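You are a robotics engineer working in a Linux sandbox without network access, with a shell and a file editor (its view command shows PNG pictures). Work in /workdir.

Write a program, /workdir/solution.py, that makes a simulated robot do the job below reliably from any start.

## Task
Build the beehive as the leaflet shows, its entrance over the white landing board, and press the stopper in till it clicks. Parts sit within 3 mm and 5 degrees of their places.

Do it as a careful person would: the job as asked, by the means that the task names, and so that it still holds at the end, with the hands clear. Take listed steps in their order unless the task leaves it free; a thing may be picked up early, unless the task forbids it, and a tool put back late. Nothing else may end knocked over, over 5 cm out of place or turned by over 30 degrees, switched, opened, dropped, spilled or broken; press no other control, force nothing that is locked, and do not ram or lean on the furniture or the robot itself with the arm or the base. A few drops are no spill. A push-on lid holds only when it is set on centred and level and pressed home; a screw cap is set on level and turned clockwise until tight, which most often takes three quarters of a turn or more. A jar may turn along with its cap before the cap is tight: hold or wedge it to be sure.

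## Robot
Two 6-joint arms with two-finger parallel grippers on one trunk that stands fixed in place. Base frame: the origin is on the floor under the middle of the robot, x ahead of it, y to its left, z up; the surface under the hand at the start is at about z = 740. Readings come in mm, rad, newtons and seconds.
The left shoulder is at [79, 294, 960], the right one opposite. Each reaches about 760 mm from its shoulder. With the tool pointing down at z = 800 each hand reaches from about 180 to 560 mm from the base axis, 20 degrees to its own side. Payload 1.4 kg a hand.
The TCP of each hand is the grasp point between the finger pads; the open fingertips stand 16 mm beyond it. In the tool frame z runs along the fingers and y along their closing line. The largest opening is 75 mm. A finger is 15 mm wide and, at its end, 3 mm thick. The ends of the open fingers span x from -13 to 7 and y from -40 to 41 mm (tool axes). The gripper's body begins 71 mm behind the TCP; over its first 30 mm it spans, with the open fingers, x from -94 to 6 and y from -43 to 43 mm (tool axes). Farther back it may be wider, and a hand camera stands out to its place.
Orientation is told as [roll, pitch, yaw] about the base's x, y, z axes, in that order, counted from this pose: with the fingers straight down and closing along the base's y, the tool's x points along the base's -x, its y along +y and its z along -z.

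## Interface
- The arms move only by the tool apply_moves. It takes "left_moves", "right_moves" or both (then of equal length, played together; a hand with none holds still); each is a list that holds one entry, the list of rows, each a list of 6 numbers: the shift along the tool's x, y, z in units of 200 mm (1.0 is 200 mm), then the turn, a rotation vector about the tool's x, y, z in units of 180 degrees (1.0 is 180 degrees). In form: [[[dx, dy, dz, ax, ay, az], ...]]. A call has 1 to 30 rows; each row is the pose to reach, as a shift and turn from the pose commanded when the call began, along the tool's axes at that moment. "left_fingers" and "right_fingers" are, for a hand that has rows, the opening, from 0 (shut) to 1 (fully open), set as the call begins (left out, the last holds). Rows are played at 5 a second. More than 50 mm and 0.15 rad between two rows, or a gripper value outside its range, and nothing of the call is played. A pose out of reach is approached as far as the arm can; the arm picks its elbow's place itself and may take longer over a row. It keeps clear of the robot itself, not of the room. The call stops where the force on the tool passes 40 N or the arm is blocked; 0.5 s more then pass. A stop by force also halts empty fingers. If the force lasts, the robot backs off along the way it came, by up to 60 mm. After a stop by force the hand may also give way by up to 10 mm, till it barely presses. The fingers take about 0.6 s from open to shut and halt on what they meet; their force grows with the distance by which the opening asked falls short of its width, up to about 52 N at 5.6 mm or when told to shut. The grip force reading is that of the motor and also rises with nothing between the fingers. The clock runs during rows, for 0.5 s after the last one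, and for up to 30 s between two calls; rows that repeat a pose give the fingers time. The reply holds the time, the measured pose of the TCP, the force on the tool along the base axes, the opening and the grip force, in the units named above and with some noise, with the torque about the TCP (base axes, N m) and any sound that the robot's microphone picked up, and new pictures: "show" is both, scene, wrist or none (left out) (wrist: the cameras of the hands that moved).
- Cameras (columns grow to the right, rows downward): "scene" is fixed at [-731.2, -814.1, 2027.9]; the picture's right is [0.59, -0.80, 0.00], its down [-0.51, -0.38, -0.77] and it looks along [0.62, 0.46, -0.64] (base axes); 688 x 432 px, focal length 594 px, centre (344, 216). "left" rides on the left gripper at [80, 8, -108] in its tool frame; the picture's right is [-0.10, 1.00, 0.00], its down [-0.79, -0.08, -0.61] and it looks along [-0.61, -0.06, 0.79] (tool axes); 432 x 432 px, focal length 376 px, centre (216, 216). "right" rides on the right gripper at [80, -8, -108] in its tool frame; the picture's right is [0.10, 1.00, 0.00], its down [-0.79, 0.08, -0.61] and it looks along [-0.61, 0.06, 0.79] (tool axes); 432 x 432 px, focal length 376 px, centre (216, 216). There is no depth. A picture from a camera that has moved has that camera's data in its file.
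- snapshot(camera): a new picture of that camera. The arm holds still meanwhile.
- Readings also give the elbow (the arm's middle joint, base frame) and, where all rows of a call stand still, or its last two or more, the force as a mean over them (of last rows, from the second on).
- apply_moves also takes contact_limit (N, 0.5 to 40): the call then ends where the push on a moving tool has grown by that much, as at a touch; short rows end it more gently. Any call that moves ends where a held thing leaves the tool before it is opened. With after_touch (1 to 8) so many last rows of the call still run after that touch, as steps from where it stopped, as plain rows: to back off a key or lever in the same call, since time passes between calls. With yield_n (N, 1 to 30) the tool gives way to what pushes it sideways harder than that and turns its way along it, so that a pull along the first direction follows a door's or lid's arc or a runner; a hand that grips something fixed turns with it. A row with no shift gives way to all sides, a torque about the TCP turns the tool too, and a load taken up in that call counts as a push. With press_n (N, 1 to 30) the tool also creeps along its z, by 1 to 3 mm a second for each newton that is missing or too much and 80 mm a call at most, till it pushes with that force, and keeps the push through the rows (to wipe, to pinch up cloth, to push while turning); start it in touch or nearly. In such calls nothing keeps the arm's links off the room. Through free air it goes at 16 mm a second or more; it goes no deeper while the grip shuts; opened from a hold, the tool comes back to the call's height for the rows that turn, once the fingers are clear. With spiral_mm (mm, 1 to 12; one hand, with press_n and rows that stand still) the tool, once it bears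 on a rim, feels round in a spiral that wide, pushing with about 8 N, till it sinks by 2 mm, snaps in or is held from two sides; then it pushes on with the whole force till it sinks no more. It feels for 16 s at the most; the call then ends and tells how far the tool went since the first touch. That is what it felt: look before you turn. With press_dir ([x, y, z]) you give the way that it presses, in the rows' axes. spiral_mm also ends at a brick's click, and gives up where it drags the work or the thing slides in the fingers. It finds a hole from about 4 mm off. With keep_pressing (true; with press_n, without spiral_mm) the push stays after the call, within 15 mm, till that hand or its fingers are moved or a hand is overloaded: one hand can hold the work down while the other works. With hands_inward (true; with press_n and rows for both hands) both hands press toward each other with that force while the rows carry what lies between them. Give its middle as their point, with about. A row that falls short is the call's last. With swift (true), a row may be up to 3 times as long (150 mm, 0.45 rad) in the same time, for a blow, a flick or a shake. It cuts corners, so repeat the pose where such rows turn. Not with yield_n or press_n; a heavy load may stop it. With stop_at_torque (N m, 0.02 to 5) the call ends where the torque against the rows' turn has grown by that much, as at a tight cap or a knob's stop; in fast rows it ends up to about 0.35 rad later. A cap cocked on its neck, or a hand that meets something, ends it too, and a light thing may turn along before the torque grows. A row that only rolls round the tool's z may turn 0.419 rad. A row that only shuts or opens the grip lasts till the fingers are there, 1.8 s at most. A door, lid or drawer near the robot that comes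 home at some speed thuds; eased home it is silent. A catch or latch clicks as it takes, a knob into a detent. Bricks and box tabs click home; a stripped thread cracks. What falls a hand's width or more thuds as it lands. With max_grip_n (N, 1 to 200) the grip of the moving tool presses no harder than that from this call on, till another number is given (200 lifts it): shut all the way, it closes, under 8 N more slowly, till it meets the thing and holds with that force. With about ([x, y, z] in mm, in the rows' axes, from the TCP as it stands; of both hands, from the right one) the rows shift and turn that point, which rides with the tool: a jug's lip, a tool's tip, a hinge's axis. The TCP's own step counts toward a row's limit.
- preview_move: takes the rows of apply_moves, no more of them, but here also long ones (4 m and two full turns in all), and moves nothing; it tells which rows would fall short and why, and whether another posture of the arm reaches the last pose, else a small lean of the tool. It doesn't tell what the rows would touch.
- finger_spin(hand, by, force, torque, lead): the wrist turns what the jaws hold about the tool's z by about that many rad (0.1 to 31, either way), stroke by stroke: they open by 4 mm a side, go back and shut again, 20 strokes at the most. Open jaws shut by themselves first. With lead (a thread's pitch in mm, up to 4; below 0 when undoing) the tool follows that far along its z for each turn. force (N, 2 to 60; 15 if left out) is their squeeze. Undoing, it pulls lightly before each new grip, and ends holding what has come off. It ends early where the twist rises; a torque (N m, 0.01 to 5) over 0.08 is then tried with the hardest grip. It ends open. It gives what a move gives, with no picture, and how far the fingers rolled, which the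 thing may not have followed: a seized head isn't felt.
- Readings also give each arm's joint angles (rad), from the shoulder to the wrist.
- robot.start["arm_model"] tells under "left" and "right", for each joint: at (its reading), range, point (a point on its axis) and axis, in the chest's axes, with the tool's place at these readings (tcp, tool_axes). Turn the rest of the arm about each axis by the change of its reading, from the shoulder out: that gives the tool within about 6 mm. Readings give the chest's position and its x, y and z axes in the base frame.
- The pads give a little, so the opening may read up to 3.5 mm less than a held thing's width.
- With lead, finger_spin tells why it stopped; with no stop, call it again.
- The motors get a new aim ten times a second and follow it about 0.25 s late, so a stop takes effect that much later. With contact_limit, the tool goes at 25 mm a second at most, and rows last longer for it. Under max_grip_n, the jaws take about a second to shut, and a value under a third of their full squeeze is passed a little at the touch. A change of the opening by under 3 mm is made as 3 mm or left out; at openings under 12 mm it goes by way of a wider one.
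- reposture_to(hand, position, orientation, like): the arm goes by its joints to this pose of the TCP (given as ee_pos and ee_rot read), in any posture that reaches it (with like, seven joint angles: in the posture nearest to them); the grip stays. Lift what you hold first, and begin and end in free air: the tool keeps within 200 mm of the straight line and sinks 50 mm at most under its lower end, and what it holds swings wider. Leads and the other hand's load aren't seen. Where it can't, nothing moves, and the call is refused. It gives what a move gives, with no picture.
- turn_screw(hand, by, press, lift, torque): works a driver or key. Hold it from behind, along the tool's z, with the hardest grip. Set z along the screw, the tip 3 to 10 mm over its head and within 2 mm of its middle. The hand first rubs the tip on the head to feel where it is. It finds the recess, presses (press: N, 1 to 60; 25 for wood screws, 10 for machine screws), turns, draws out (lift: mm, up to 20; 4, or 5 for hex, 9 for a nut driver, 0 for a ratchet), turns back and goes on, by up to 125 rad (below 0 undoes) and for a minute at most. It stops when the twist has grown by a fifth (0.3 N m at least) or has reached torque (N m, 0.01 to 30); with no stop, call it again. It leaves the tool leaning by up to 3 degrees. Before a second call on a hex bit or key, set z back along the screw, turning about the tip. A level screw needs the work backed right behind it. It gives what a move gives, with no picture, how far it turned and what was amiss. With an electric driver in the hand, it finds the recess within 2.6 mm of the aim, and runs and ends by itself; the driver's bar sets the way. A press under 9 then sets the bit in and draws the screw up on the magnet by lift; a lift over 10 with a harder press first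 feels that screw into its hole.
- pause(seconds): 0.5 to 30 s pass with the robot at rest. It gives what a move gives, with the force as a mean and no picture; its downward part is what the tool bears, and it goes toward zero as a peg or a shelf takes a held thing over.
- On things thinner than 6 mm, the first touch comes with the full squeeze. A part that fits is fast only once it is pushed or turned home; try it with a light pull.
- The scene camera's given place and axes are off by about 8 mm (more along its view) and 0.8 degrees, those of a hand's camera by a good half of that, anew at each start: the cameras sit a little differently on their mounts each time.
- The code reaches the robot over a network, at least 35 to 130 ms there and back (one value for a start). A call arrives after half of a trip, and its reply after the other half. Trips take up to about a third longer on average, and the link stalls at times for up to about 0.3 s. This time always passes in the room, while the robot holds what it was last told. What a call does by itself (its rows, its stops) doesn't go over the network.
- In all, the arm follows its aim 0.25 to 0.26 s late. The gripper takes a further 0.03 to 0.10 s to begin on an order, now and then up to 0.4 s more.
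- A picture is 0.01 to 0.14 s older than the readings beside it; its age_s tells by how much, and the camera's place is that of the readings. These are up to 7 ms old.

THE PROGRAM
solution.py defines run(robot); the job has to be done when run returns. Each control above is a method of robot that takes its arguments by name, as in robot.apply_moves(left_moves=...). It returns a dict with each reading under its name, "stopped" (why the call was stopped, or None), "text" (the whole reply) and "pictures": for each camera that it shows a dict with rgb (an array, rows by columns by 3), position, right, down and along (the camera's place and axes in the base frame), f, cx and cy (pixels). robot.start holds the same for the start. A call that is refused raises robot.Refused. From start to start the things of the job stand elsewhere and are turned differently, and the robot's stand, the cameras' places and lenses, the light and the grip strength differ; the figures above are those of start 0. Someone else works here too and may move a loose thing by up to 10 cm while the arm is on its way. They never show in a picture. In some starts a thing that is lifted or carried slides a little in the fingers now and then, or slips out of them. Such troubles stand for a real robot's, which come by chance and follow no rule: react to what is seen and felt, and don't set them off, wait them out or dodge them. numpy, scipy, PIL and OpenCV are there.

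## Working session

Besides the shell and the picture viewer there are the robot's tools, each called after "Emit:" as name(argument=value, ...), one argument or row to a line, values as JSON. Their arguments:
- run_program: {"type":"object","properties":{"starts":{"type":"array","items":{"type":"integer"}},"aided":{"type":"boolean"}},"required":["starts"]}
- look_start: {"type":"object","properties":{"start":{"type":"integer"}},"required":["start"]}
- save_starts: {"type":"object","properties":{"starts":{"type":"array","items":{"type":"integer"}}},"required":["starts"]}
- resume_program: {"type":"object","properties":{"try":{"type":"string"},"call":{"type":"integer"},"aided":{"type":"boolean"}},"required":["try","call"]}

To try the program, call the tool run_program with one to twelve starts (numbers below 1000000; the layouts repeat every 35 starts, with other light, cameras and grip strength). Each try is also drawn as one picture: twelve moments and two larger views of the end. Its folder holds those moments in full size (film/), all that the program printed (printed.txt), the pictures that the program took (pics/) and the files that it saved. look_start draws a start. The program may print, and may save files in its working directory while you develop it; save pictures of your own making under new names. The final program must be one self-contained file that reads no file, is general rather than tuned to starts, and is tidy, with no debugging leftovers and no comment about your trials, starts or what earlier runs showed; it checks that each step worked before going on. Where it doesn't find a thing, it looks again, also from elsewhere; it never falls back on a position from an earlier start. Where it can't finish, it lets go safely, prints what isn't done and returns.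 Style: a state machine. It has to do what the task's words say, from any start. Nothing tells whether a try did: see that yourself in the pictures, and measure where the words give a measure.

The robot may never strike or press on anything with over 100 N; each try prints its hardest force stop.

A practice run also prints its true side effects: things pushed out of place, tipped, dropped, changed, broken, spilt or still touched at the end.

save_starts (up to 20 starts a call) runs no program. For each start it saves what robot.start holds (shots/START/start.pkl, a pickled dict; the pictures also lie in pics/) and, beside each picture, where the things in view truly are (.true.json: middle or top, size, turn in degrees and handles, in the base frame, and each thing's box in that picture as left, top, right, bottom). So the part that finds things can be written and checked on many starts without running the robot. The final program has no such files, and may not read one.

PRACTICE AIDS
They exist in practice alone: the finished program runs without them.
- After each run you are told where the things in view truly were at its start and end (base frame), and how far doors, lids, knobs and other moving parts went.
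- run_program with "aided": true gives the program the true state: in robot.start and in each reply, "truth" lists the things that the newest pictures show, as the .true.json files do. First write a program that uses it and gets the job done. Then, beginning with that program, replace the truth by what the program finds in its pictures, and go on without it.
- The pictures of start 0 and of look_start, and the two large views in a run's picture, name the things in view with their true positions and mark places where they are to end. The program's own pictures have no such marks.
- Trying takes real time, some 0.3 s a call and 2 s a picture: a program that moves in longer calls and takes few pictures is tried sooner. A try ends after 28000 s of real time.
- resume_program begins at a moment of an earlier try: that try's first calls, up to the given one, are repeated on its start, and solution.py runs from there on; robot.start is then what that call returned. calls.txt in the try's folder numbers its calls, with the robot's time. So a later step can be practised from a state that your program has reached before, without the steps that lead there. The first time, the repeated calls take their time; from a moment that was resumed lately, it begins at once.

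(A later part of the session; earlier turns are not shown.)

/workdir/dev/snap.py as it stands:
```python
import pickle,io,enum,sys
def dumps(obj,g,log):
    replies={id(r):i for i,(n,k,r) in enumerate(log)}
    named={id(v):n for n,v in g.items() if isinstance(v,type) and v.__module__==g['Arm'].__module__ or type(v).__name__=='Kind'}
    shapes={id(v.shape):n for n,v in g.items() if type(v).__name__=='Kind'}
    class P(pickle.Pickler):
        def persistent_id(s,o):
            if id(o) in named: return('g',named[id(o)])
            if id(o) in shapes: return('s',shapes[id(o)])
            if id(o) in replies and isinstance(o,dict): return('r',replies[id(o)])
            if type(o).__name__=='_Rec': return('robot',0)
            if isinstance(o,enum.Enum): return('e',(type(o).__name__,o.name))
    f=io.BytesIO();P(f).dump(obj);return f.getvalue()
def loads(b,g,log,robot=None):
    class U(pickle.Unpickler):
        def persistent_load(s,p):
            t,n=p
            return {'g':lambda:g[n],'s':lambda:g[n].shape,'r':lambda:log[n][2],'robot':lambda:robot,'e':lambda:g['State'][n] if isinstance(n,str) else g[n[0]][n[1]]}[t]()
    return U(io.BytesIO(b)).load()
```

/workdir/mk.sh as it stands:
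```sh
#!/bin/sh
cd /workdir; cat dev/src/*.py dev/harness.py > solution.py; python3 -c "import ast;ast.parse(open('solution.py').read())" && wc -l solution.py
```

```bash
cd /workdir; ./mk.sh; wc -l solution.py; cat dev/harness.py | head -120
```

```text
2508 solution.py
2508 solution.py


# ---------------------------------------------------------------- DEV HARNESS
import pickle as _pk, time as _tm, traceback as _tb, sys as _sys, os as _os, glob as _gl
_sys.path.insert(0, '/workdir/dev')
import snap as _snap
np.set_printoptions(precision=1, suppress=True, linewidth=200)
D6 = np.array([1, 1, 1, 57.3, 57.3, 57.3])
KN = [k.name for k, _, _ in ASSEMBLY] + ["hive floor"]
class _Rec:
    def __init__(s, robot):
        s.r = robot; s.start = robot.start; s.Refused = robot.Refused; s.log = [('start', {}, robot.start)]; s.truth = {}; s._note(robot.start); s.snaps = {}; s.b = None
    def _note(s, r):
        got = {}
        for t in r.get('truth') or []: got.setdefault(t['name'], []).append(t)
        b = getattr(s, 'b', None) if 'b' in s.__dict__ else None
        for n, ts in got.items():
            s.__dict__.setdefault('ever', {}).setdefault(n, [])
            for t in ts:
                if b is not None and s.ever[n] and n in KN and min([norm(np.subtract(t['centre'], u)) for u in s.ever[n]] + [999]) > 4 and not any(a.load and a.load.kind.name == n for a in b.scene.arms) and not any(u.kind.name == n for u in b.scene.hive()[1:]) and not (b.leg and b.leg.base and b.part.kind.name == n and norm(b.leg.goal()[:2, 3] - t['centre'][:2]) < 8):
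                    print('   ELSEWHERE call', len(s.log) - 1, n, t['centre'], t['yaw'], t['tilt'], 'was', s.ever[n][-1:])
                if not s.ever[n] or min(norm(np.subtract(t['centre'], u)) for u in s.ever[n]) > 1: s.ever[n].append(t['centre'])
        s.truth.update(got); s.fresh = got; s.clock = r.get('clock')
    def __getattr__(s, n):
        def f(**k):
            try: r = getattr(s.r, n)(**k)
            except s.Refused as e:
                s.log.append((n, k, str(e))); print('   REFUSED', e); raise
            s.log.append((n, k, r)); s._note(r)
            t = [l for l in r['text'].split('\n') if ('of reach' in l or not l.startswith(('left', 'right', 'chest', 'clock'))) and l.strip()]
            t = [l.replace('hand out of reach, approached as far as the arm can', 'OOR').replace('the commanded pose is now the measured one', '')[:130] for l in t if not l.startswith('stops so far')]
            if t: print('   NOTE call', len(s.log) - 1, *t)
            return r
        return f
View.__getstate__ = lambda s: {k: (np.packbits(v) if k == 'blocked' else v) for k, v in s.__dict__.items() if k not in ('rgb', 'tint', 'grain')}
View.__setstate__ = lambda s, d: s.__dict__.update(d, blocked=np.unpackbits(d['blocked']).reshape(432, 432) > 0)
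_observe = Scene.observe
def _obs(self, arm, *a, **k):
    if REC.b is not None: REC.snaps['look', len(REC.log) - 1] = _snap.dumps((REC.b, arm, a), globals(), REC.log)
    return _observe(self, arm, *a, **k)
Scene.observe = _obs
def _resume(robot):
    if not robot.start['clock']: return None
    for d in open('/workdir/dev/resume.txt').read().split():
        d = '/workdir/runs/' + d; log = _pk.load(open(d + '/log.pkl', 'rb')); snaps = _pk.load(open(d + '/snaps.pkl', 'rb'))
        c = [(abs(log[i][2]['clock'] - robot.start['clock']) + sum(norm(np.subtract(log[i][2][s + '_ee_pos'], robot.start[s + '_ee_pos'])) for s in ('left', 'right')), i) for k, i in snaps if k == 'state']
        e, i = min(c)
        if e < 12:
            print('resumed', d, i, round(e, 1)); REC.log[:] = log[:i + 1]
            for n, k, r in REC.log: isinstance(r, dict) and REC._note(r)
            return _snap.loads(snaps['state', i], globals(), REC.log, REC)
    raise Exception('no snapshot')
class _First:
    def __init__(s, robot, start): s.r = robot; s.start = start; s.Refused = robot.Refused; s.first = True
    def __getattr__(s, n):
        if s.first:
            s.first = False; return lambda **k: s.r.start
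        return getattr(s.r, n)
def run(robot):
    global REC
    first = open('/workdir/dev/first.txt').read().split()
    if first and robot.start['clock']: robot = _First(robot, _pk.load(open('/workdir/runs/' + first[0] + '/log.pkl', 'rb'))[0][2])
    REC = _Rec(robot); out = _sys.stdout; _sys.stdout = open('out.txt', 'w', buffering=1); t = _tm.time()
    try:
        got = _resume(robot)
        if got: got[0].run(got[1])
        else: Builder(REC).run()
    except Exception: _tb.print_exc(file=_sys.stdout)
    print('real', round(_tm.time() - t), 'cpu', round(_tm.process_time()), 'sim', REC.clock, 'calls', len(REC.log), 'pics', sum(len(r.get('pictures') or {}) for n, k, r in REC.log if isinstance(r, dict)))
    _sys.stdout = out; _pk.dump(REC.log, open('log.pkl', 'wb')); _pk.dump(REC.snaps, open('snaps.pkl', 'wb'))
    print(''.join(open('out.txt').readlines()[-2:])[-200:])

DEBUG = 1
def TRACE(b, state):
    REC.b = b; i = len(REC.log) - 1
    if ('state', i) not in REC.snaps: REC.snaps['state', i] = _snap.dumps((b, state), globals(), REC.log)
    print('%s #%d t=%.0f %s' % (state.name, i, REC.clock, b.part.kind.name if b.part and state.name == 'APPROACH' else ''))
    if len(REC.log) > 900: raise Exception('too long')
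def TRUTH(b):
    try:
        ts = REC.fresh.get(b.part.kind.name); base = REC.truth[b.leg.base.kind.name][0]
        t = min(ts, key=lambda t: norm(np.subtract(t['centre'], b.part.pose[:3, 3])))
        def P(t): return shift(np.r_[t['centre'][:2], t['centre'][2] - t['size'][2] / 2]) @ turn(Z, rad(t['yaw'])) @ shift([0, {'hive floor': 15, 'entrance spout': 1}.get(t['name'], 0), 0])
        Pb = P(base); Pb = min((Pb @ turn(Z, k * np.pi) for k in (0, 1)), key=lambda p: norm(p[:3, :3] - b.leg.base.pose[:3, :3]))
        return '| true %s yaw %d tilt %s' % ((inv(b.leg.place) @ inv(Pb) @ P(t))[:3, 3].round(1), (t['yaw'] - base['yaw'] + 90) % 180 - 90, t.get('tilt'))
    except Exception as e: return ''
_TRACE = TRACE
def TRACE(b, state):
    _TRACE(b, state)
    stop = open('/workdir/dev/stop.txt').read().split()
    if stop and state.name == stop[0] and len(REC.log) > int(stop[1]): raise SystemExit_()
class SystemExit_(Exception): pass

_carry = Builder.carry
def _carry2(self):
    want = open('/workdir/dev/inject.txt').read().split(); done = self.__dict__.setdefault('injected', set()); key = self.part.kind.name.split()[-1]
    if self.part.kind in (NEST, BROOD, HONEY): key = self.part.kind.colour
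    rng = np.random.default_rng(int(abs(REC.start['left_ee_pos'][0] * 10 + REC.start['right_ee_pos'][1] * 1000)) + len(done))
    if key in want and key not in done:
        done.add(key); arm = self.leg.arm
        path = self.planner.path(arm, arm.solve(lift(30) @ self.tool_for(self.depth() + 8)), arm.opening)[0]
        self.retire(self.scene.other(arm))
        n = int(np.clip(rng.uniform(0, 11), 1, len(path) - 5))
        arm.follow(path[:n], 0.7); z = self.part.pose[:3, 3]
        arm.follow(path[n:n + 3], 0.7, opening=self.leg.width + 8); arm.set_fingers(0)
        print('INJECT drop', key, z)
        return State.LOST
    if 'move' + key in want and 'move' + key not in done and self.leg.base is not WORLD:
        done.add('move' + key); a = rng.uniform(0, 6.28); d = rng.uniform(40, 95) * np.array([np.cos(a), np.sin(a), 0])
        f = self.scene.floor; f.local = shift(d) @ f.local @ turn(Z, rng.uniform(-0.1, 0.1))
        print('INJECT move', key, d)
    return _carry(self)
Builder.carry = _carry2

_check = Builder.check
def _check2(self):
    want = open('/workdir/dev/inject.txt').read().split(); done = self.__dict__.setdefault('injected', set())
    for key, state in (('square', State.SQUARE), ('press', State.PRESS)):
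        if key in want and key not in done and self.part.kind is SPOUT:
            done.add(key); print('INJECT', key, self.misplacement(self.leg.goal()) * D6, TRUTH(self)); return state
```

Emit:
resume_program(
  try="054_start208",
  call=1,
  aided=true,
)

```text
start 208: the program ran to its end; ended at 207 s after 84 calls; force stops 0; side effects: none; picture: runs/057_start208/film.png
truly, at the start (base frame, mm): hive floor middle [367.0, 71.0, 759.0], turned -93.0 degrees; yellow nest box middle [244.0, 272.0, 770.0], turned -102.0 degrees; entrance spout middle [333.0, -487.0, 753.0], turned -145.0 degrees; brood divider middle [242.0, -95.0, 752.0], turned 173.0 degrees; green brood box middle [463.0, 265.0, 770.0], turned -85.0 degrees; blue honey box middle [408.0, 500.0, 763.0], turned 13.0 degrees; feeder cup middle [472.0, -285.0, 753.0], turned 67.0 degrees; red hive roof middle [450.0, -147.0, 758.0], turned -12.0 degrees; vent stopper middle [282.0, -266.0, 753.0], turned -51.0 degrees; stopper holder middle [370.0, -345.0, 748.0], turned -90.0 degrees
truly, at the end (base frame, mm): hive floor middle [436.0, 44.0, 759.0], turned -93.0 degrees; yellow nest box middle [451.0, 43.0, 798.0], turned -93.0 degrees; entrance spout middle [380.0, 46.0, 791.0], turned -93.0 degrees; brood divider middle [242.0, -95.0, 752.0], turned 173.0 degrees; green brood box middle [463.0, 265.0, 770.0], turned -85.0 degrees; blue honey box middle [408.0, 500.0, 763.0], turned 13.0 degrees; feeder cup middle [472.0, -285.0, 753.0], turned 67.0 degrees; red hive roof middle [450.0, -147.0, 758.0], turned -12.0 degrees; vent stopper middle [282.0, -266.0, 753.0], turned -51.0 degrees; leaflet middle [681.0, 91.0, 873.0], turned -84.0 degrees; stopper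 holder middle [370.0, -345.0, 748.0], turned -90.0 degrees
<run_path>.SystemExit_
real 368 cpu 32 sim 207.2 calls 86 pics 46
```

```bash
cd /workdir; cat runs/057_start208/out.txt | cut -c1-220
```

```text
SURVEY #0 t=0 
   ELSEWHERE call 6 feeder cup [194.0, -185.0, 753.0] -87.0 0 was [[472.0, -285.0, 753.0]]
CHOOSE #16 t=25 
CLEAR #16 t=25 
CHOOSE #16 t=25 
CLEAR #16 t=25 
CHOOSE #16 t=25 
CLEAR #16 t=25 
CHOOSE #16 t=25 
CLEAR #16 t=25 
CHOOSE #16 t=25 
EXAMINE #16 t=25 
CHOOSE #17 t=45 
EXAMINE #17 t=45 
   ELSEWHERE call 18 hive floor [435.0, 44.0, 759.0] -93.0 0 was [[367.0, 71.0, 759.0]]
CHOOSE #18 t=47 
EXAMINE #18 t=47 
CHOOSE #21 t=56 
  plan cost 3.3 left tilt 0 hold 0 to seat
APPROACH #21 t=56 yellow nest box
  seen SEEN [-0.2  0.2  0.  -0.  -0.   0. ]
  seen SEEN [-0.2  0.2  0.  -0.  -0.   0.1]
GRASP #28 t=73 
  off grip SEEN [-0.7  0.8 -0.2 -0.3 -0.1 -0. ]
  in hand SEEN 19.7 [-0.  -0.  -0.3  0.1 -0.   0.1]
CARRY #31 t=77 
  carried True [  0. 100.  15.] SEEN ['S'] [25.5 68.6  0.1  0.1  0.   0.5]
PARK #32 t=80 
  parking cost 0.7 number 23 of 25 [268.2 247.6]
CARRY #32 t=80 
ALIGN #33 t=86 
  align  S None [-0.4 -1.5  6.3 -0.2  0.1 -0.1] +- [2.1 2.1 0.6] 
INSERT #35 t=90 
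RELEASE #36 t=93 
CHOOSE #39 t=98 
EXAMINE #39 t=98 
CHOOSE #42 t=106 
EXAMINE #42 t=106 
CHOOSE #43 t=108 
  plan cost 5.3 left tilt -8 hold 1 to seat
APPROACH #43 t=108 yellow nest box
  seen SEEN [ 0.1  0.1 -0.1 -0.  -0.  -0.2]
  seen SEEN [ 0.1  0.  -0.1 -0.  -0.  -0.2]
GRASP #50 t=123 
  off grip SEEN [-0.8  0.6 -0.   0.  -0.1 -0.3]
  in hand SEEN 19.7 [ 0.3 -0.1 -0.4 -0.2  0.2 -0. ]
CARRY #52 t=127 
  carried True [-50.   0.  15.] SEEN ['S'] [-0. -0.  0. -0. -0. -0.]
  allows margin 0.13 room 22.9
ALIGN #54 t=132 
  align  S H [ 0.3 -1.4 11.2 -0.2 -0.2  0.1] +- [0.9 1.  0.9] | true [ 0.3 -1.  11. ] yaw 0 tilt 0
  allows margin 0.13 room 22.9
INSERT #56 t=136 
  mouth [-1.  -0.8  0.9 -0.1  0.7  0. ] | true [0.2 0.  1. ] yaw 0 tilt 1
  home [ 0.1 -0.2  0.  -0.   0.1  0. ] | true [0.2 1.  0. ] yaw 0 tilt 0
RELEASE #58 t=142 
CHECK #61 t=148 
  check ['S'] [ 0.   0.2  0.5 -0.4 -0.2  0.3] | true [0.2 1.  0. ] yaw 0 tilt 0
148 s: the yellow nest box is in its place.
CHOOSE #61 t=148 
  plan cost 4.4 right tilt 22 hold 2 to seat
APPROACH #61 t=148 entrance spout
  seen SEEN [ 0.3 -0.7  0.   0.  -0.   0.1]
  seen SEEN [ 0.2 -0.9  0.1  0.  -0.   0.1]
GRASP #69 t=166 
  off grip SEEN [-0.1 -0.1 -0.3  0.1 -0.  -0.1]
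  in hand SEEN 25.2 [-0.3 -0.1 -0.1  0.2 -0.2 -0. ]
CARRY #71 t=170 
  carried True [0. 0. 0.] SEEN ['S', 'S'] [ 0.  -0.4 -0.1  0.1  0.  -0.1]
  allows margin 0.84 room 3.6
ALIGN #72 t=176 
  align  S S [  1.3 -22.   -2.   -0.4  -0.2   0.1] +- [0.2 0.7 0.4] | true [  1.9 -22.   -1.7] yaw 0 tilt 1
  allows margin 0.85 room 3.4
INSERT #74 t=180 
  mouth [  0.8 -15.4   0.2   0.   -0.2  -0.3] | true [  0.6 -17.1   0.3] yaw 0 tilt 1
ALIGN #75 t=184 
  align  S S [ -0.3 -24.6   0.4  -0.1  -0.1   0.1] +- [0.2 0.6 0.4] | true [  0.  -25.1   1.3] yaw 0 tilt 1
  allows margin 0.84 room 3.4
INSERT #77 t=188 
  mouth [  0.7 -16.7   1.1  -0.2  -0.3   0.2] | true [ -0.3 -18.1   1.3] yaw 0 tilt 1
ALIGN #78 t=192 
  align  S S [  1.3 -22.1   0.2   0.   -0.2  -0.1] +- [0.2 0.6 0.4] | true [  1.9 -23.    1.3] yaw 0 tilt 1
  allows margin 0.84 room 3.4
INSERT #80 t=195 
  mouth [ 0.7 -8.6 -0.   0.9  0.  -0.5] | true [ -0.7 -11.1   0.3] yaw -1 tilt 1
  home [ 0.1  0.5 -0.4 -1.   0.1  0.1] | true [0.7 0.9 0.3] yaw 0 tilt 1
RELEASE #82 t=202 
CHECK #85 t=207 
  check ['S'] [-0.2 -0.1 -1.6  3.4  2.7  1.2] | true [ 0.7 -0.1 -1.7] yaw 0 tilt 3
207 s: the entrance spout is in its place.
CHOOSE #85 t=207 
Traceback (most recent call last):
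  File "solution.py", line 2420, in run
    else: Builder(REC).run()
          ~~~~~~~~~~~~~~~~^^
  File "solution.py", line 1834, in run
    DEBUG and TRACE(self, state)
              ~~~~~^^^^^^^^^^^^^
  File "solution.py", line 2444, in TRACE
    if stop and state.name == stop[0] and len(REC.log) > int(stop[1]): raise SystemExit_()
                                                                       ^^^^^^^^^^^^^^^^^^^
<run_path>.SystemExit_
real 368 cpu 32 sim 207.2 calls 86 pics 46
```

View /workdir/runs/057_start208/film.png

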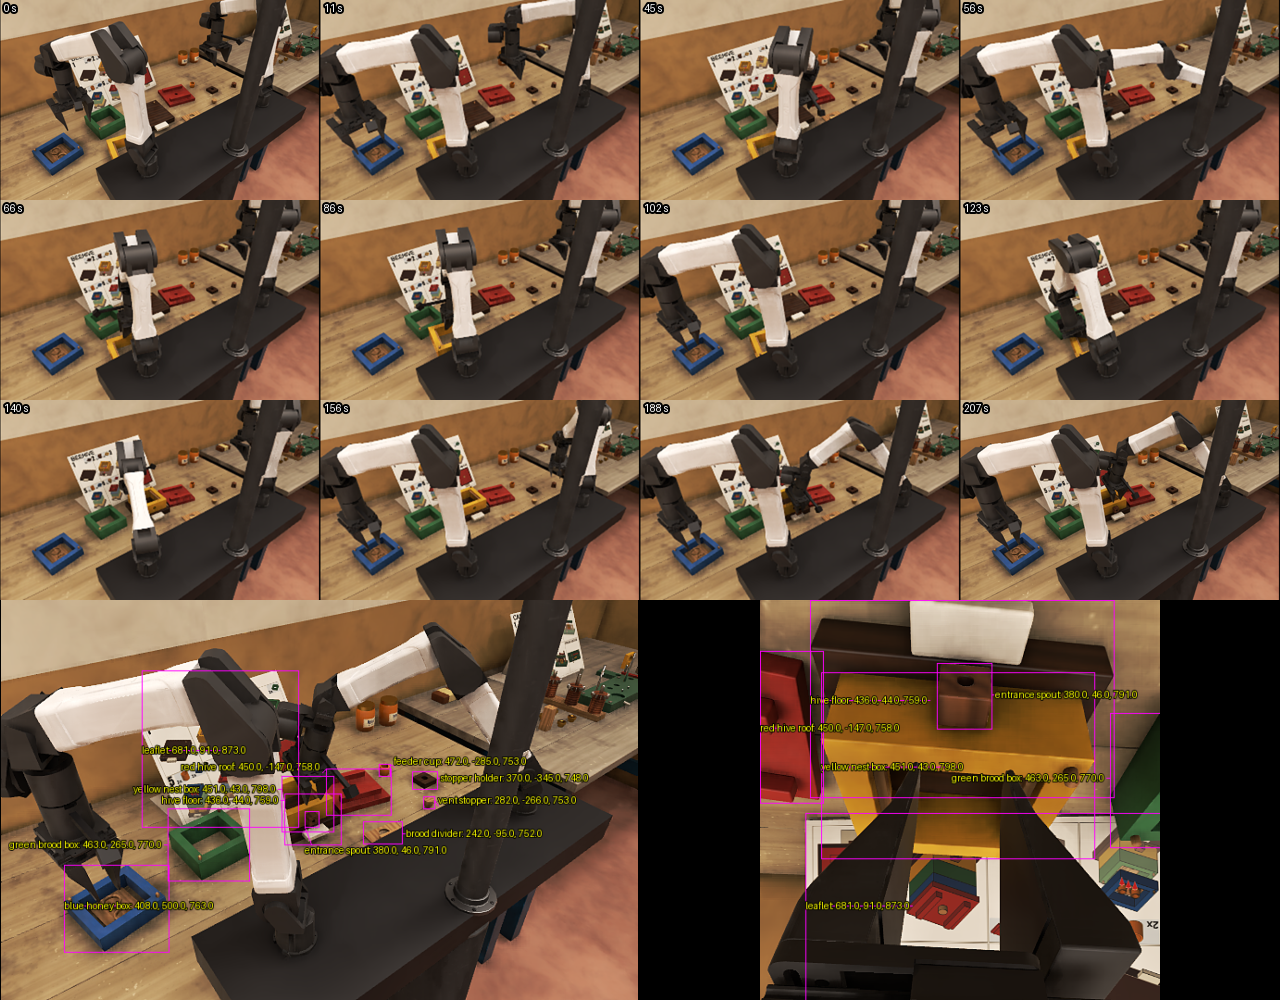

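```bash
cd /workdir; : > dev/stop.txt; : > dev/first.txt; echo "moveyellow movespout movedivider movegreen moveblue movecup moveroof movestopper" > dev/inject.txt; sed -n 120,170p dev/harness.py; cat dev/clean.py
```

```text
            done.add(key); print('INJECT', key, self.misplacement(self.leg.goal()) * D6, TRUTH(self)); return state
    nxt = _check(self)
    if 'short' in want and self.part.kind is SPOUT and self.part.seated: raise SystemExit_()
    return nxt
Builder.check = _check2
_insert = Builder.insert
def _insert2(self):
    want = open('/workdir/dev/inject.txt').read().split(); done = self.__dict__.setdefault('injected', set())
    if 'half' in want and 'half' not in done and self.part.kind is SPOUT and self.leg.base is not WORLD:
        self.ease(SPOUT.depth - 3, 1.5)
        if self.shortfall() < 15:
            done.add('half')
            if self.shortfall() > 7: self.ease(7, 0.5)
            print('INJECT half', self.misplacement(self.leg.goal()) * D6, TRUTH(self)); return State.RELEASE
    return _insert(self)
Builder.insert = _insert2
_choose = Builder.choose
def _choose2(self):
    want = open('/workdir/dev/inject.txt').read().split(); done = self.__dict__.setdefault('injected', set())
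    if 'plate' in want and 'plate' not in done:
        done.add('plate'); rng = np.random.default_rng(int(abs(REC.start['left_ee_pos'][0] * 10 + REC.start['right_ee_pos'][1] * 1000)))
        for part in self.scene.small[3:]:
            mid = part.shape.middle(part.pose)
            if not part.known or part.kind is DIVIDER or mid[X] > 345 or abs(mid[Y]) > 420: continue
            self.part = part; target = rng.uniform(170, 190) + 15 * (part.kind is DIVIDER); pts = carry(part.pose, part.shape.points)
            arm, opening, tools = self.planner.pincher(part)
            if arm is None or not self.travel(arm, arm.solve(tools[0]), opening, show=True): continue
            self.look(arm); mid = part.shape.middle(part.pose)
            first = tool_pose([mid[X] + 1, mid[Y], TABLE + (11 if part.kind is DIVIDER else 6)], 0, rad(-26)) @ shift(-SHUT_TIP)
            self.reach(arm, first, 2.2); arm.set_fingers(0, max_grip_n=10)
            last = shift([target - mid[X], 0, 1]) @ first
            arm.follow(self.line(arm, last), 0.2); arm.sway([arm.solve(last)] * 5, [2, 1.5, 1, 0.6, 0]); arm.set_fingers(opening, max_grip_n=200)
            arm.follow(self.line(arm, last @ shift([0, 0, -50])), 0.3, show=True)
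            print('INJECT plate', part.kind.name, mid, '->', round(target), [(t['centre'], t['yaw'], t['tilt']) for t in REC.fresh.get(part.kind.name, [])])
    return _choose(self)
Builder.choose = _choose2
import glob, re, ast, sys, collections
src = '\n\n'.join(open(f).read().strip('\n') + '\n' for f in sorted(glob.glob('/workdir/dev/src/*.py')))
src = ''.join(l for l in src.splitlines(True) if not l.strip().startswith('DEBUG'))
src = re.sub(r'\n{4,}', '\n\n\n', src).rstrip('\n') + '\n'
src = src.replace('def run(self, state=State.SURVEY):\n', 'def run(self):\n        state = State.SURVEY\n')
out = sys.argv[1] if len(sys.argv) > 1 else '/workdir/solution.py'
open(out, 'w').write(src)
tree = ast.parse(src)
for i, l in enumerate(src.splitlines(), 1):
    if len(l) > 120 or l != l.rstrip(): print('long', i, len(l), l[:150])
loads = collections.Counter([n.id for n in ast.walk(tree) if isinstance(n, ast.Name) and isinstance(n.ctx, ast.Load)] + [n.attr for n in ast.walk(tree) if isinstance(n, ast.Attribute) and isinstance(n.ctx, ast.Load)])
defs = {n.name for n in ast.walk(tree) if isinstance(n, (ast.FunctionDef, ast.ClassDef))} | {n.id for n in ast.walk(tree) if isinstance(n, ast.Name) and isinstance(n.ctx, ast.Store)} | {n.attr for n in ast.walk(tree) if isinstance(n, ast.Attribute) and isinstance(n.ctx, ast.Store)}
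print('never read:', sorted(d for d in defs if not loads[d] and not d.startswith('_')))
for f in ast.walk(tree):
    if isinstance(f, ast.FunctionDef):
        st = {n.id for n in ast.walk(f) if isinstance(n, ast.Name) and isinstance(n.ctx, ast.Store)} | {a.arg for a in f.args.args}
        ld = {n.id for n in ast.walk(f) if isinstance(n, ast.Name) and isinstance(n.ctx, ast.Load)}
        if st - ld - {'_', 'self'}: print('unused in', f.name, st - ld - {'_', 'self'})
assert not re.search(r'DEBUG|TRUTH|TRACE|D6|truth|open\(', src)
print(len(src.splitlines()), 'lines')
```

Emit:
run_program(
  starts=[3,12,22,33],
  aided=true,
)

```text
start 3: the program ran to its end; ended at 1105 s after 450 calls; force stops 0; side effects: none; picture: runs/058_start3/film.png
truly, at the start (base frame, mm): hive floor middle [419.0, 69.0, 759.0], turned -84.0 degrees; yellow nest box middle [357.0, 261.0, 770.0], turned -91.0 degrees; entrance spout middle [653.0, -243.0, 753.0], turned -109.0 degrees; brood divider middle [334.0, -103.0, 752.0], turned 72.0 degrees; green brood box middle [539.0, 259.0, 770.0], turned -96.0 degrees; blue honey box middle [525.0, 465.0, 763.0], turned -162.0 degrees; feeder cup middle [236.0, -128.0, 753.0], turned -144.0 degrees; feeder cup middle [486.0, -246.0, 753.0], turned 131.0 degrees; red hive roof middle [527.0, -124.0, 758.0], turned -86.0 degrees; vent stopper middle [321.0, -353.0, 753.0], turned -107.0 degrees; stopper holder middle [420.0, -345.0, 748.0], turned -90.0 degrees
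truly, at the end (base frame, mm): hive floor middle [419.0, 69.0, 759.0], turned -84.0 degrees; yellow nest box middle [434.0, 70.0, 798.0], turned -83.0 degrees; entrance spout middle [363.0, 62.0, 791.0], turned -84.0 degrees; green brood box middle [434.0, 71.0, 848.0], turned -83.0 degrees; blue honey box middle [433.0, 71.0, 891.0], turned 97.0 degrees; red hive roof middle [433.0, 71.0, 922.0], turned -83.0 degrees; vent stopper middle [433.0, 71.0, 924.0], turned 17.0 degrees; stopper holder middle [420.0, -345.0, 748.0], turned -90.0 degrees
FINISH #448 t=1100 
real 2496 cpu 133 sim 1105.0 calls 451 pics 228

start 12: the program ran to its end; ended at 745 s after 292 calls; force stops 2, the hardest at 40 N; side effects: none; picture: runs/058_start12/film.png
truly, at the start (base frame, mm): hive floor middle [510.0, 154.0, 759.0], turned 170.0 degrees; yellow nest box middle [285.0, 301.0, 770.0], turned 106.0 degrees; entrance spout middle [348.0, 2.0, 753.0], turned -113.0 degrees; brood divider middle [261.0, 105.0, 752.0], turned 59.0 degrees; green brood box middle [470.0, 391.0, 770.0], turned -92.0 degrees; blue honey box middle [507.0, 579.0, 763.0], turned -24.0 degrees; feeder cup middle [622.0, -185.0, 753.0], turned -68.0 degrees; feeder cup middle [328.0, -136.0, 753.0], turned 153.0 degrees; red hive roof middle [483.0, -65.0, 758.0], turned -2.0 degrees; vent stopper middle [244.0, -92.0, 753.0], turned -21.0 degrees; stopper holder middle [420.0, -245.0, 748.0], turned -90.0 degrees; leaflet middle [724.0, 132.0, 873.0], turned -89.0 degrees
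truly, at the end (base frame, mm): hive floor middle [585.0, 144.0, 759.0], turned 169.0 degrees; yellow nest box middle [583.0, 129.0, 798.0], turned 168.0 degrees; entrance spout middle [597.0, 199.0, 791.0], turned 169.0 degrees; brood divider middle [582.0, 128.0, 822.0], turned -12.0 degrees; green brood box middle [582.0, 129.0, 848.0], turned -12.0 degrees; blue honey box middle [582.0, 129.0, 891.0], turned 168.0 degrees; feeder cup middle [558.0, 134.0, 887.0], turned 15.0 degrees; feeder cup middle [606.0, 124.0, 887.0], turned -169.0 degrees; red hive roof middle [370.0, -99.0, 758.0], turned -17.0 degrees; vent stopper middle [244.0, -92.0, 753.0], turned -21.0 degrees; stopper holder middle [420.0, -245.0, 748.0], turned -90.0 degrees
Not done: the vent stopper is not in its place.
real 1740 cpu 110 sim 745.0 calls 293 pics 157

start 22: the program ran to its end; ended at 808 s after 331 calls; force stops 3, the hardest at 40 N; side effects: none; picture: runs/058_start22/film.png
truly, at the start (base frame, mm): hive floor middle [391.0, 164.0, 759.0], turned -91.0 degrees; yellow nest box middle [332.0, 365.0, 770.0], turned 89.0 degrees; entrance spout middle [528.0, 66.0, 753.0], turned 152.0 degrees; brood divider middle [344.0, -125.0, 752.0], turned -1.0 degrees; green brood box middle [501.0, 364.0, 770.0], turned -91.0 degrees; blue honey box middle [526.0, 608.0, 763.0], turned 69.0 degrees; feeder cup middle [386.0, -320.0, 753.0], turned -123.0 degrees; feeder cup middle [604.0, -326.0, 753.0], turned -60.0 degrees; red hive roof middle [508.0, -75.0, 758.0], turned -91.0 degrees; vent stopper middle [636.0, -253.0, 753.0], turned -91.0 degrees; stopper holder middle [420.0, -245.0, 748.0], turned -90.0 degrees; leaflet middle [719.0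, 143.0, 873.0], turned -94.0 degrees
truly, at the end (base frame, mm): hive floor middle [396.0, 169.0, 759.0], turned -89.0 degrees; yellow nest box middle [412.0, 170.0, 798.0], turned -89.0 degrees; entrance spout middle [339.0, 168.0, 791.0], turned -85.0 degrees; green brood box middle [412.0, 170.0, 848.0], turned -89.0 degrees; blue honey box middle [413.0, 171.0, 891.0], turned -89.0 degrees; red hive roof middle [413.0, 171.0, 922.0], turned -89.0 degrees; vent stopper middle [413.0, 171.0, 924.0], turned -169.0 degrees; stopper holder middle [420.0, -245.0, 748.0], turned -90.0 degrees
FINISH #329 t=804 
real 2036 cpu 78 sim 808.1 calls 332 pics 167

start 33: the program ran to its end; ended at 1561 s after 429 calls; force stops 0; side effects: none; picture: runs/058_start33/film.png
truly, at the start (base frame, mm): hive floor middle [367.0, 71.0, 759.0], turned -93.0 degrees; yellow nest box middle [244.0, 272.0, 770.0], turned -102.0 degrees; entrance spout middle [333.0, -487.0, 753.0], turned -145.0 degrees; brood divider middle [242.0, -95.0, 752.0], turned 173.0 degrees; green brood box middle [463.0, 265.0, 770.0], turned -85.0 degrees; blue honey box middle [408.0, 500.0, 763.0], turned 13.0 degrees; feeder cup middle [472.0, -285.0, 753.0], turned 67.0 degrees; feeder cup middle [194.0, -185.0, 753.0], turned -87.0 degrees; red hive roof middle [450.0, -147.0, 758.0], turned -12.0 degrees; vent stopper middle [282.0, -266.0, 753.0], turned -51.0 degrees; stopper holder middle [370.0, -345.0, 748.0], turned -90.0 degrees
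truly, at the end (base frame, mm): hive floor middle [368.0, 71.0, 759.0], turned -93.0 degrees; yellow nest box middle [383.0, 70.0, 798.0], turned -93.0 degrees; entrance spout middle [312.0, 74.0, 791.0], turned -93.0 degrees; brood divider middle [384.0, 71.0, 822.0], turned 87.0 degrees; green brood box middle [383.0, 70.0, 848.0], turned -93.0 degrees; blue honey box middle [383.0, 70.0, 891.0], turned -93.0 degrees; feeder cup middle [382.0, 47.0, 887.0], turned 121.0 degrees; feeder cup middle [384.0, 94.0, 887.0], turned -74.0 degrees; red hive roof middle [419.0, 294.0, 758.0], turned 101.0 degrees; vent stopper middle [282.0, -266.0, 753.0], turned -51.0 degrees; stopper holder middle [370.0, -345.0, 748.0], turned -90.0 degrees
Not done: the vent stopper is not in its place.
real 3390 cpu 704 sim 1561.1 calls 430 pics 241
```

```bash
cd /workdir; for s in 12 22; do echo "=== $s"; grep -nE "NOTE|ELSEWHERE|PARK|FIND|LOST|INJECT|DRAW|SQUARE|Not done|in its place|parking|TOW|tight" runs/058_start$s/out.txt | cut -c1-200; done
```

```text
=== 12
21:INJECT move yellow [26.7 41.   0. ]
23:PARK #25 t=68 
24:  parking cost 0.8 number 23 of 25 [309.3 277.1]
31:FIND #32 t=88 
54:131 s: the yellow nest box is in its place.
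64:INJECT move spout [-63.6  10.4   0. ]
66:PARK #58 t=151 
67:  parking cost 0.6 number 34 of 25 [581. 275.]
74:FIND #65 t=168 
100:214 s: the entrance spout is in its place.
110:INJECT move divider [-33.6 -71.3   0. ]
112:PARK #92 t=236 
113:  parking cost 1.2 number 23 of 25 [284.2  81.3]
120:FIND #99 t=254 
141:294 s: the brood divider is in its place.
151:INJECT move green [  6.5 -46.1   0. ]
153:PARK #124 t=315 
154:  parking cost 0.8 number 23 of 25 [493.2 367.4]
161:FIND #131 t=333 
182:376 s: the green brood box is in its place.
192:INJECT move blue [-35.6  63.8   0. ]
194:PARK #156 t=397 
195:  parking cost 0.6 number 26 of 25 [305. 400.]
202:FIND #163 t=414 
224:458 s: the blue honey box is in its place.
247:INJECT move cup [86.2 -6.5  0. ]
248:   ELSEWHERE call 208 hive floor [521.0, 154.0, 759.0] 169.0 0 was [[510.0, 154.0, 759.0]]
249:   NOTE call 208 stopped in row 14 (left hand): the force on the tool passed its limit at 40 N (the readings are from after the stop); 
250:   ELSEWHERE call 209 hive floor [585.0, 144.0, 759.0] 169.0 0 was [[521.0, 154.0, 759.0]]
251:   NOTE call 209 stopped in row 5 (left hand): the force on the tool passed its limit at 40 N (the readings are from after the stop); 
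253:PARK #209 t=526 
254:  parking cost 0.3 number 50 of 50 [430. 150.]
260:   ELSEWHERE call 214 feeder cup [439.0, 154.0, 756.0] 12.0 1 was [[434.0, 154.0, 754.0]]
262:FIND #216 t=543 
285:588 s: the feeder cup is in its place.
314:649 s: the feeder cup is in its place.
316:  plan cost inf TOW #261 t=649 
322:   ELSEWHERE call 269 red hive roof [417.0, -92.0, 758.0] -7.0 0 was [[483.0, -65.0, 758.0]]
324:  plan cost inf TOW #271 t=689 
330:   ELSEWHERE call 277 red hive roof [397.0, -98.0, 758.0] -10.0 0 was [[414.0, -92.0, 758.0]]
332:  plan cost inf TOW #279 t=709 
338:   ELSEWHERE call 285 red hive roof [372.0, -99.0, 758.0] -16.0 0 was [[394.0, -99.0, 758.0]]
340:  plan cost inf TOW #287 t=728 
341:FIND #287 t=728 
343:  plan cost inf TOW #288 t=731 
344:FIND #288 t=731 
346:  plan cost inf TOW #289 t=735 
347:FIND #289 t=735 
349:  plan cost inf TOW #290 t=739 
350:Not done: the red hive roof is not in its place.
351:Not done: the vent stopper is not in its place.
=== 22
23:INJECT move yellow [-17.5  58.1   0. ]
25:PARK #27 t=71 
26:  parking cost 0.8 number 27 of 25 [330. 500.]
33:FIND #35 t=92 
54:137 s: the yellow nest box is in its place.
60:FIND #54 t=139 
70:INJECT move spout [-48.8 -66.4   0. ]
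72:PARK #65 t=167 
73:  parking cost 0.8 number 32 of 25 [305.5 274.1]
80:FIND #72 t=183 
106:228 s: the entrance spout is in its place.
116:INJECT move divider [88.  29.2  0. ]
118:PARK #101 t=250 
119:  parking cost 7.2 number 27 of 25 [330.  50.]
121:PARK #103 t=255 
122:  parking cost 7.2 number 32 of 25 [330. -25.]
129:FIND #110 t=270 
156:324 s: the brood divider is in its place.
166:INJECT move green [-70.3 -22.8   0. ]
168:PARK #141 t=342 
169:  parking cost 1.0 number 21 of 25 [478.9 344.7]
176:FIND #148 t=358 
197:395 s: the green brood box is in its place.
207:INJECT move blue [-25.1 -74.8   0. ]
209:PARK #174 t=420 
210:  parking cost 0.8 number 26 of 25 [355. 350.]
217:FIND #182 t=440 
238:485 s: the blue honey box is in its place.
248:INJECT move cup [-93.2  -4.9   0. ]
263:529 s: the feeder cup is in its place.
284:567 s: the feeder cup is in its place.
294:INJECT move roof [-79.6 -11.2   0. ]
296:PARK #245 t=598 
297:  parking cost 8.7 number 22 of 25 [488.8 -47.8]
304:FIND #252 t=614 
325:656 s: the red hive roof is in its place.
335:INJECT move stopper [37.2 72.4  0. ]
337:PARK #280 t=679 
338:  parking cost 0.3 number 25 of 25 [405.  75.]
340:   NOTE call 281 stopped in row 13 (right hand): the force on the tool passed its limit at 40 N (the readings are from after the stop); 
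341:   NOTE call 282 stopped in row 3 (right hand): the force on the tool passed its limit at 40 N (the readings are from after the stop); 
342:PARK #282 t=687 
343:  parking cost 0.1 number 25 of 25 [380.  50.]
346:   NOTE call 284 stopped in row 7 (right hand): the force on the tool passed its limit at 40 N (the readings are from after the stop); 
351:FIND #289 t=706 
353:FIND #292 t=714 
357:  tight path -25.1 room -1.7 True
381:   NOTE call 326 heard: snap
385:804 s: the vent stopper is in its place.
```

```bash
cd /workdir; for s in 33 3; do echo "=== $s"; grep -nE "NOTE|ELSEWHERE|PARK|FIND|LOST|INJECT|DRAW|SQUARE|Not done|in its place|parking|TOW|tight" runs/058_start$s/out.txt | cut -c1-200; done
```

```text
=== 33
25:INJECT move yellow [43.8  5.6  0. ]
26:  tight path -7.4 room 6.7 True
28:PARK #32 t=77 
29:  parking cost 0.9 number 23 of 25 [268.1 248.3]
36:FIND #39 t=93 
57:147 s: the yellow nest box is in its place.
67:INJECT move spout [-18.2 -44.2   0. ]
69:PARK #71 t=173 
70:  parking cost 0.7 number 25 of 25 [255.  176.1]
77:FIND #78 t=191 
98:233 s: the entrance spout is in its place.
108:INJECT move divider [-46.   -5.6   0. ]
110:PARK #105 t=262 
111:  parking cost 1.0 number 20 of 25 [264.7 -84.1]
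118:FIND #112 t=280 
144:333 s: the brood divider is in its place.
154:INJECT move green [ 3.4 70.1  0. ]
155:  tight path -6.4 room -7.5 False
157:PARK #143 t=352 
158:  parking cost 8.9 number 24 of 25 [486.6 288.3]
173:  tight path -5.8 room 6.5 True
175:PARK #159 t=387 
176:  parking cost 2.2 number 22 of 50 [466.  312.3]
183:FIND #166 t=406 
204:444 s: the green brood box is in its place.
208:   ELSEWHERE call 183 blue honey box [394.0, 529.0, 763.0] 13.0 0 was [[408.0, 500.0, 763.0]]
212:   ELSEWHERE call 184 blue honey box [380.0, 557.0, 763.0] 14.0 0 was [[394.0, 529.0, 763.0]]
222:INJECT move blue [11.2 44.5  0. ]
224:PARK #192 t=474 
225:  parking cost 0.8 number 25 of 25 [430. 350.]
232:FIND #199 t=493 
253:536 s: the blue honey box is in its place.
263:INJECT move cup [-46.4  66.3   0. ]
279:581 s: the feeder cup is in its place.
281:DRAW #235 t=581 
310:647 s: the feeder cup is in its place.
320:INJECT move roof [34.2 86.9  0. ]
321:  tight path -5.9 room -8.0 False
323:PARK #271 t=666 
324:  parking cost 0.9 number 0 of 25 [ 449.8 -148.2]
362:   ELSEWHERE call 319 red hive roof [438.0, 236.0, 814.0] 75.0 113 was [[417.0, 157.0, 920.0]]
364:   ELSEWHERE call 320 red hive roof [419.0, 294.0, 758.0] 101.0 180 was [[438.0, 236.0, 814.0]]
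366:LOST #325 t=801 
368:FIND #327 t=805 
370:FIND #350 t=949 
372:FIND #369 t=1093 
374:FIND #388 t=1267 
376:FIND #407 t=1414 
378:FIND #427 t=1558 
379:Not done: the red hive roof is not in its place.
380:Not done: the vent stopper is not in its place.
=== 3
21:INJECT move yellow [-61.9  48.6   0. ]
23:PARK #25 t=60 
24:  parking cost 0.7 number 26 of 25 [305. 375.]
31:FIND #32 t=78 
54:122 s: the yellow nest box is in its place.
77:INJECT move spout [ 54.4 -38.1   0. ]
79:PARK #74 t=178 
80:  parking cost 0.5 number 61 of 50 [305.5  25.9]
87:FIND #81 t=194 
108:229 s: the entrance spout is in its place.
118:INJECT move divider [ 27.8 -37.2   0. ]
134:PARK #119 t=286 
135:  parking cost 1.0 number 2 of 25 [ 334.8 -110.9]
141:   ELSEWHERE call 127 brood divider [310.0, -78.0, 752.0] 70.0 0 was [[333.0, -116.0, 752.0]]
143:FIND #127 t=305 
144:   ELSEWHERE call 128 brood divider [306.0, -82.0, 752.0] 70.0 0 was [[310.0, -78.0, 752.0]]
150:FIND #131 t=317 
181:382 s: the brood divider is in its place.
191:INJECT move green [-35.2 -52.4   0. ]
193:PARK #168 t=405 
194:  parking cost 1.1 number 21 of 25 [516.5 240.1]
201:FIND #175 t=422 
222:473 s: the green brood box is in its place.
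232:INJECT move blue [79.2  2.6  0. ]
275:PARK #231 t=561 
276:  parking cost 1.2 number 25 of 25 [480. 325.]
283:FIND #239 t=580 
304:626 s: the blue honey box is in its place.
314:INJECT move cup [-50.3  48.9   0. ]
316:PARK #266 t=650 
317:  parking cost 0.8 number 50 of 25 [330. -50.]
324:FIND #273 t=668 
345:711 s: the feeder cup is in its place.
366:745 s: the feeder cup is in its place.
368:FIND #306 t=745 
378:INJECT move roof [42.8 58.6  0. ]
379:  tight path -5.7 room -9.3 False
381:PARK #316 t=767 
382:  parking cost 0.8 number 0 of 25 [ 528.  -119.1]
398:PARK #335 t=812 
399:  parking cost 1.2 number 51 of 50 [ 355. -100.]
406:FIND #342 t=830 
412:FIND #344 t=838 
418:FIND #361 t=880 
420:FIND #382 t=935 
430:  tight path -17.9 room 7.7 True
442:995 s: the red hive roof is in its place.
452:INJECT move stopper [ 24.7 -54.5   0. ]
454:PARK #411 t=1018 
455:  parking cost 0.5 number 25 of 25 [280.  25.]
462:FIND #418 t=1036 
487:   NOTE call 445 heard: snap
491:1100 s: the vent stopper is in its place.
```

```bash
cd /workdir; sed -n 238,262p runs/058_start12/out.txt | cut -c1-200; echo ======; sed -n 312,368p runs/058_start33/out.txt | cut -c1-200; echo =====; sed -n 328,360p runs/058_start22/out.txt | cut -c1-200; echo; grep -l "ELSEWHERE.*hive floor" runs/*/out.txt | while read f; do echo "$f: $(grep -m1 -E 'ELSEWHERE.*hive floor' $f | cut -c1-120) | injected: $(grep -c INJECT $f)"; done
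```

```text
CHOOSE #198 t=500 
  plan cost 3.8 left tilt 14 hold 0 to seat
APPROACH #198 t=500 feeder cup
  seen SEEN [ 1.8  0.4 -0.1 -0.   0.  -0. ]
  seen SEEN [ 1.8  0.3 -0.1 -0.   0.   0. ]
GRASP #205 t=517 
  off grip SEEN [-1.3 -0.5 -0.6  0.1 -0.1 -0.1]
  in hand SEEN 26.6 [-0.1 -0.   0.  -0.1  0.   0.1]
CARRY #207 t=520 
INJECT move cup [86.2 -6.5  0. ]
   ELSEWHERE call 208 hive floor [521.0, 154.0, 759.0] 169.0 0 was [[510.0, 154.0, 759.0]]
   NOTE call 208 stopped in row 14 (left hand): the force on the tool passed its limit at 40 N (the readings are from after the stop); 
   ELSEWHERE call 209 hive floor [585.0, 144.0, 759.0] 169.0 0 was [[521.0, 154.0, 759.0]]
   NOTE call 209 stopped in row 5 (left hand): the force on the tool passed its limit at 40 N (the readings are from after the stop); 
  carried False [0. 0. 0.] SEEN ['A', 'H', 'A', 'A'] [-0.  0. -0.  0. -0. -0.]
PARK #209 t=526 
  parking cost 0.3 number 50 of 50 [430. 150.]
CARRY #209 t=526 
ALIGN #210 t=531 
  align  S None [ 1.7 -8.9  8.6 -1.8 -0.5 -0. ] +- [1.  1.1 0.4] 
INSERT #212 t=535 
RELEASE #213 t=538 
   ELSEWHERE call 214 feeder cup [439.0, 154.0, 756.0] 12.0 1 was [[434.0, 154.0, 754.0]]
CHOOSE #216 t=543 
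FIND #216 t=543 
======
  plan cost 6.0 right tilt 22 hold 0 to seat
APPROACH #262 t=647 red hive roof
  seen SEEN [ 0.  0.  0.  0. -0.  0.]
  seen SEEN [-0.  0.  0.  0. -0.  0.]
GRASP #269 t=662 
  off grip SEEN [ 2.1 -0.1 -0.   0.1  0.2  0.3]
  in hand SEEN 17.6 [ 0.1 -0.1 -0.1 -0.1  0.2 -0.3]
CARRY #271 t=666 
INJECT move roof [34.2 86.9  0. ]
  tight path -5.9 room -8.0 False
  carried False [0. 0. 0.] SEEN ['H', 'H', 'H', 'H'] [-0.  0. -0.  0. -0. -0.]
PARK #271 t=666 
  parking cost 0.9 number 0 of 25 [ 449.8 -148.2]
CARRY #271 t=666 
ALIGN #272 t=669 
  align  S None [ 0.3 -1.4  5.8 -0.1  0.   0.1] +- [1.4 1.4 0.5] 
INSERT #274 t=673 
RELEASE #275 t=676 
CHOOSE #278 t=680 
  plan cost 6.1 left tilt 28 hold 0 to seat
APPROACH #278 t=680 red hive roof
  seen SEEN [-0.3 -1.2 -0.  -0.  -0.   0.3]
  seen SEEN [-0.4 -1.5 -0.1 -0.  -0.   0.3]
GRASP #289 t=709 
  off grip SEEN [-29.8  25.4 -59.9  -9.8   3.    4. ]
CHOOSE #291 t=714 
  plan cost 7.8 left tilt 28 hold 0 to seat
APPROACH #291 t=714 red hive roof
  seen SEEN [-0.1  0.1  0.   0.  -0.  -0.3]
  seen SEEN [-0.1  0.  -0.   0.  -0.  -0.3]
GRASP #300 t=734 
  off grip SEEN [-17.8  25.1 -63.7  -9.3   4.    2. ]
CHOOSE #302 t=739 
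  plan cost 8.9 right tilt 42 hold 0 to seat
APPROACH #302 t=739 red hive roof
  seen SEEN [ 0.   0.7 -0.  -0.   0.   0.1]
  seen SEEN [-0.1  0.9 -0.  -0.  -0.   0. ]
GRASP #309 t=758 
  off grip SEEN [ 1.5  0.3 -0.7 -0.2 -0.   0.2]
  in hand SEEN 17.6 [ 0.3 -0.1  0.1 -0.  -0.2 -0.1]
CARRY #311 t=762 
  carried True [0. 0. 0.] SEEN ['H', 'H', 'H', 'H'] [ 0.  0.  0. -0.  0. -0.]
  allows margin 0.50 room 19.5
ALIGN #312 t=768 
  align  S H [ 2.1 -1.1 15.4 -0.5 -0.4  0.1] +- [1.  1.1 1. ] | true [ 90.7 -30.3  15. ] yaw 4 tilt 0
  allows margin 0.49 room 19.5
INSERT #314 t=772 
  mouth [-2.6  4.6 -0.7  1.1  0.8  0.1] | true [ 85.5 -26.6   0. ] yaw 4 tilt 1
  home [-0.8  1.8 -2.5  0.5 -0.1 -0. ] | true [ 87.7 -29.5   0. ] yaw 3 tilt 0
RELEASE #316 t=779 
   ELSEWHERE call 319 red hive roof [438.0, 236.0, 814.0] 75.0 113 was [[417.0, 157.0, 920.0]]
CHECK #319 t=784 
   ELSEWHERE call 320 red hive roof [419.0, 294.0, 758.0] 101.0 180 was [[438.0, 236.0, 814.0]]
  check ['G', 'G', 'G', 'G'] [-0.8  1.8 -2.5  0.5 -0.1 -0. ] | true [ 225.6  -24.2 -164. ] yaw 14 tilt 180
LOST #325 t=801 
CHOOSE #327 t=805 
FIND #327 t=805 
=====
APPROACH #270 t=656 vent stopper
  seen SEEN [ 0.1 -0.   0.   0.   0.  -0. ]
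  seen SEEN [ 0.  -0.1  0.   0.   0.   0. ]
GRASP #277 t=671 
  off grip SEEN [ 0.2 -0.   0.   0.1  0.1 -0. ]
  in hand SEEN 24.4 [-0.3  0.  -0.4 -0.2  0.  -0.1]
CARRY #279 t=674 
INJECT move stopper [37.2 72.4  0. ]
  carried True [-50.  -86.6  15. ] SEEN ['H', 'H', 'H', 'H', 'G'] [ 0.  0. -0.  0. -0.  0.]
PARK #280 t=679 
  parking cost 0.3 number 25 of 25 [405.  75.]
CARRY #280 t=679 
   NOTE call 281 stopped in row 13 (right hand): the force on the tool passed its limit at 40 N (the readings are from after the stop); 
   NOTE call 282 stopped in row 3 (right hand): the force on the tool passed its limit at 40 N (the readings are from after the stop); 
PARK #282 t=687 
  parking cost 0.1 number 25 of 25 [380.  50.]
CARRY #282 t=687 
ALIGN #283 t=690 
   NOTE call 284 stopped in row 7 (right hand): the force on the tool passed its limit at 40 N (the readings are from after the stop); 
  align  S None [28.6 -1.3 53.1  1.2 -8.   0.1] +- [1.2 1.  0.5] 
INSERT #285 t=695 
RELEASE #286 t=702 
CHOOSE #289 t=706 
FIND #289 t=706 
CHOOSE #292 t=714 
FIND #292 t=714 
CHOOSE #295 t=722 
  plan cost 5.3 left tilt -24 hold 0 to seat
APPROACH #295 t=722 vent stopper
  tight path -25.1 room -1.7 True
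  seen SEEN [ 0.3 -0.5  0.  -0.   0.  -5.2]
  seen SEEN [ 0.6 -0.8  0.  -0.   0.   0.5]
GRASP #304 t=744 

runs/039_start31/out.txt:    ELSEWHERE call 88 hive floor [483.0, 67.0, 759.0] -96.0 0 was [[453.0, 71.0, 759.0]] | injected: 1
runs/051_start51/out.txt:    ELSEWHERE call 27 hive floor [341.0, 127.0, 759.0] -91.0 0 was [[340.0, 120.0, 759.0]] | injected: 2
runs/056_start208/out.txt:    ELSEWHERE call 18 hive floor [435.0, 44.0, 759.0] -93.0 0 was [[367.0, 71.0, 759.0]] | injected: 0
runs/057_start208/out.txt:    ELSEWHERE call 18 hive floor [435.0, 44.0, 759.0] -93.0 0 was [[367.0, 71.0, 759.0]] | injected: 0
runs/058_start12/out.txt:    ELSEWHERE call 208 hive floor [521.0, 154.0, 759.0] 169.0 0 was [[510.0, 154.0, 759.0]] | injected: 6
```

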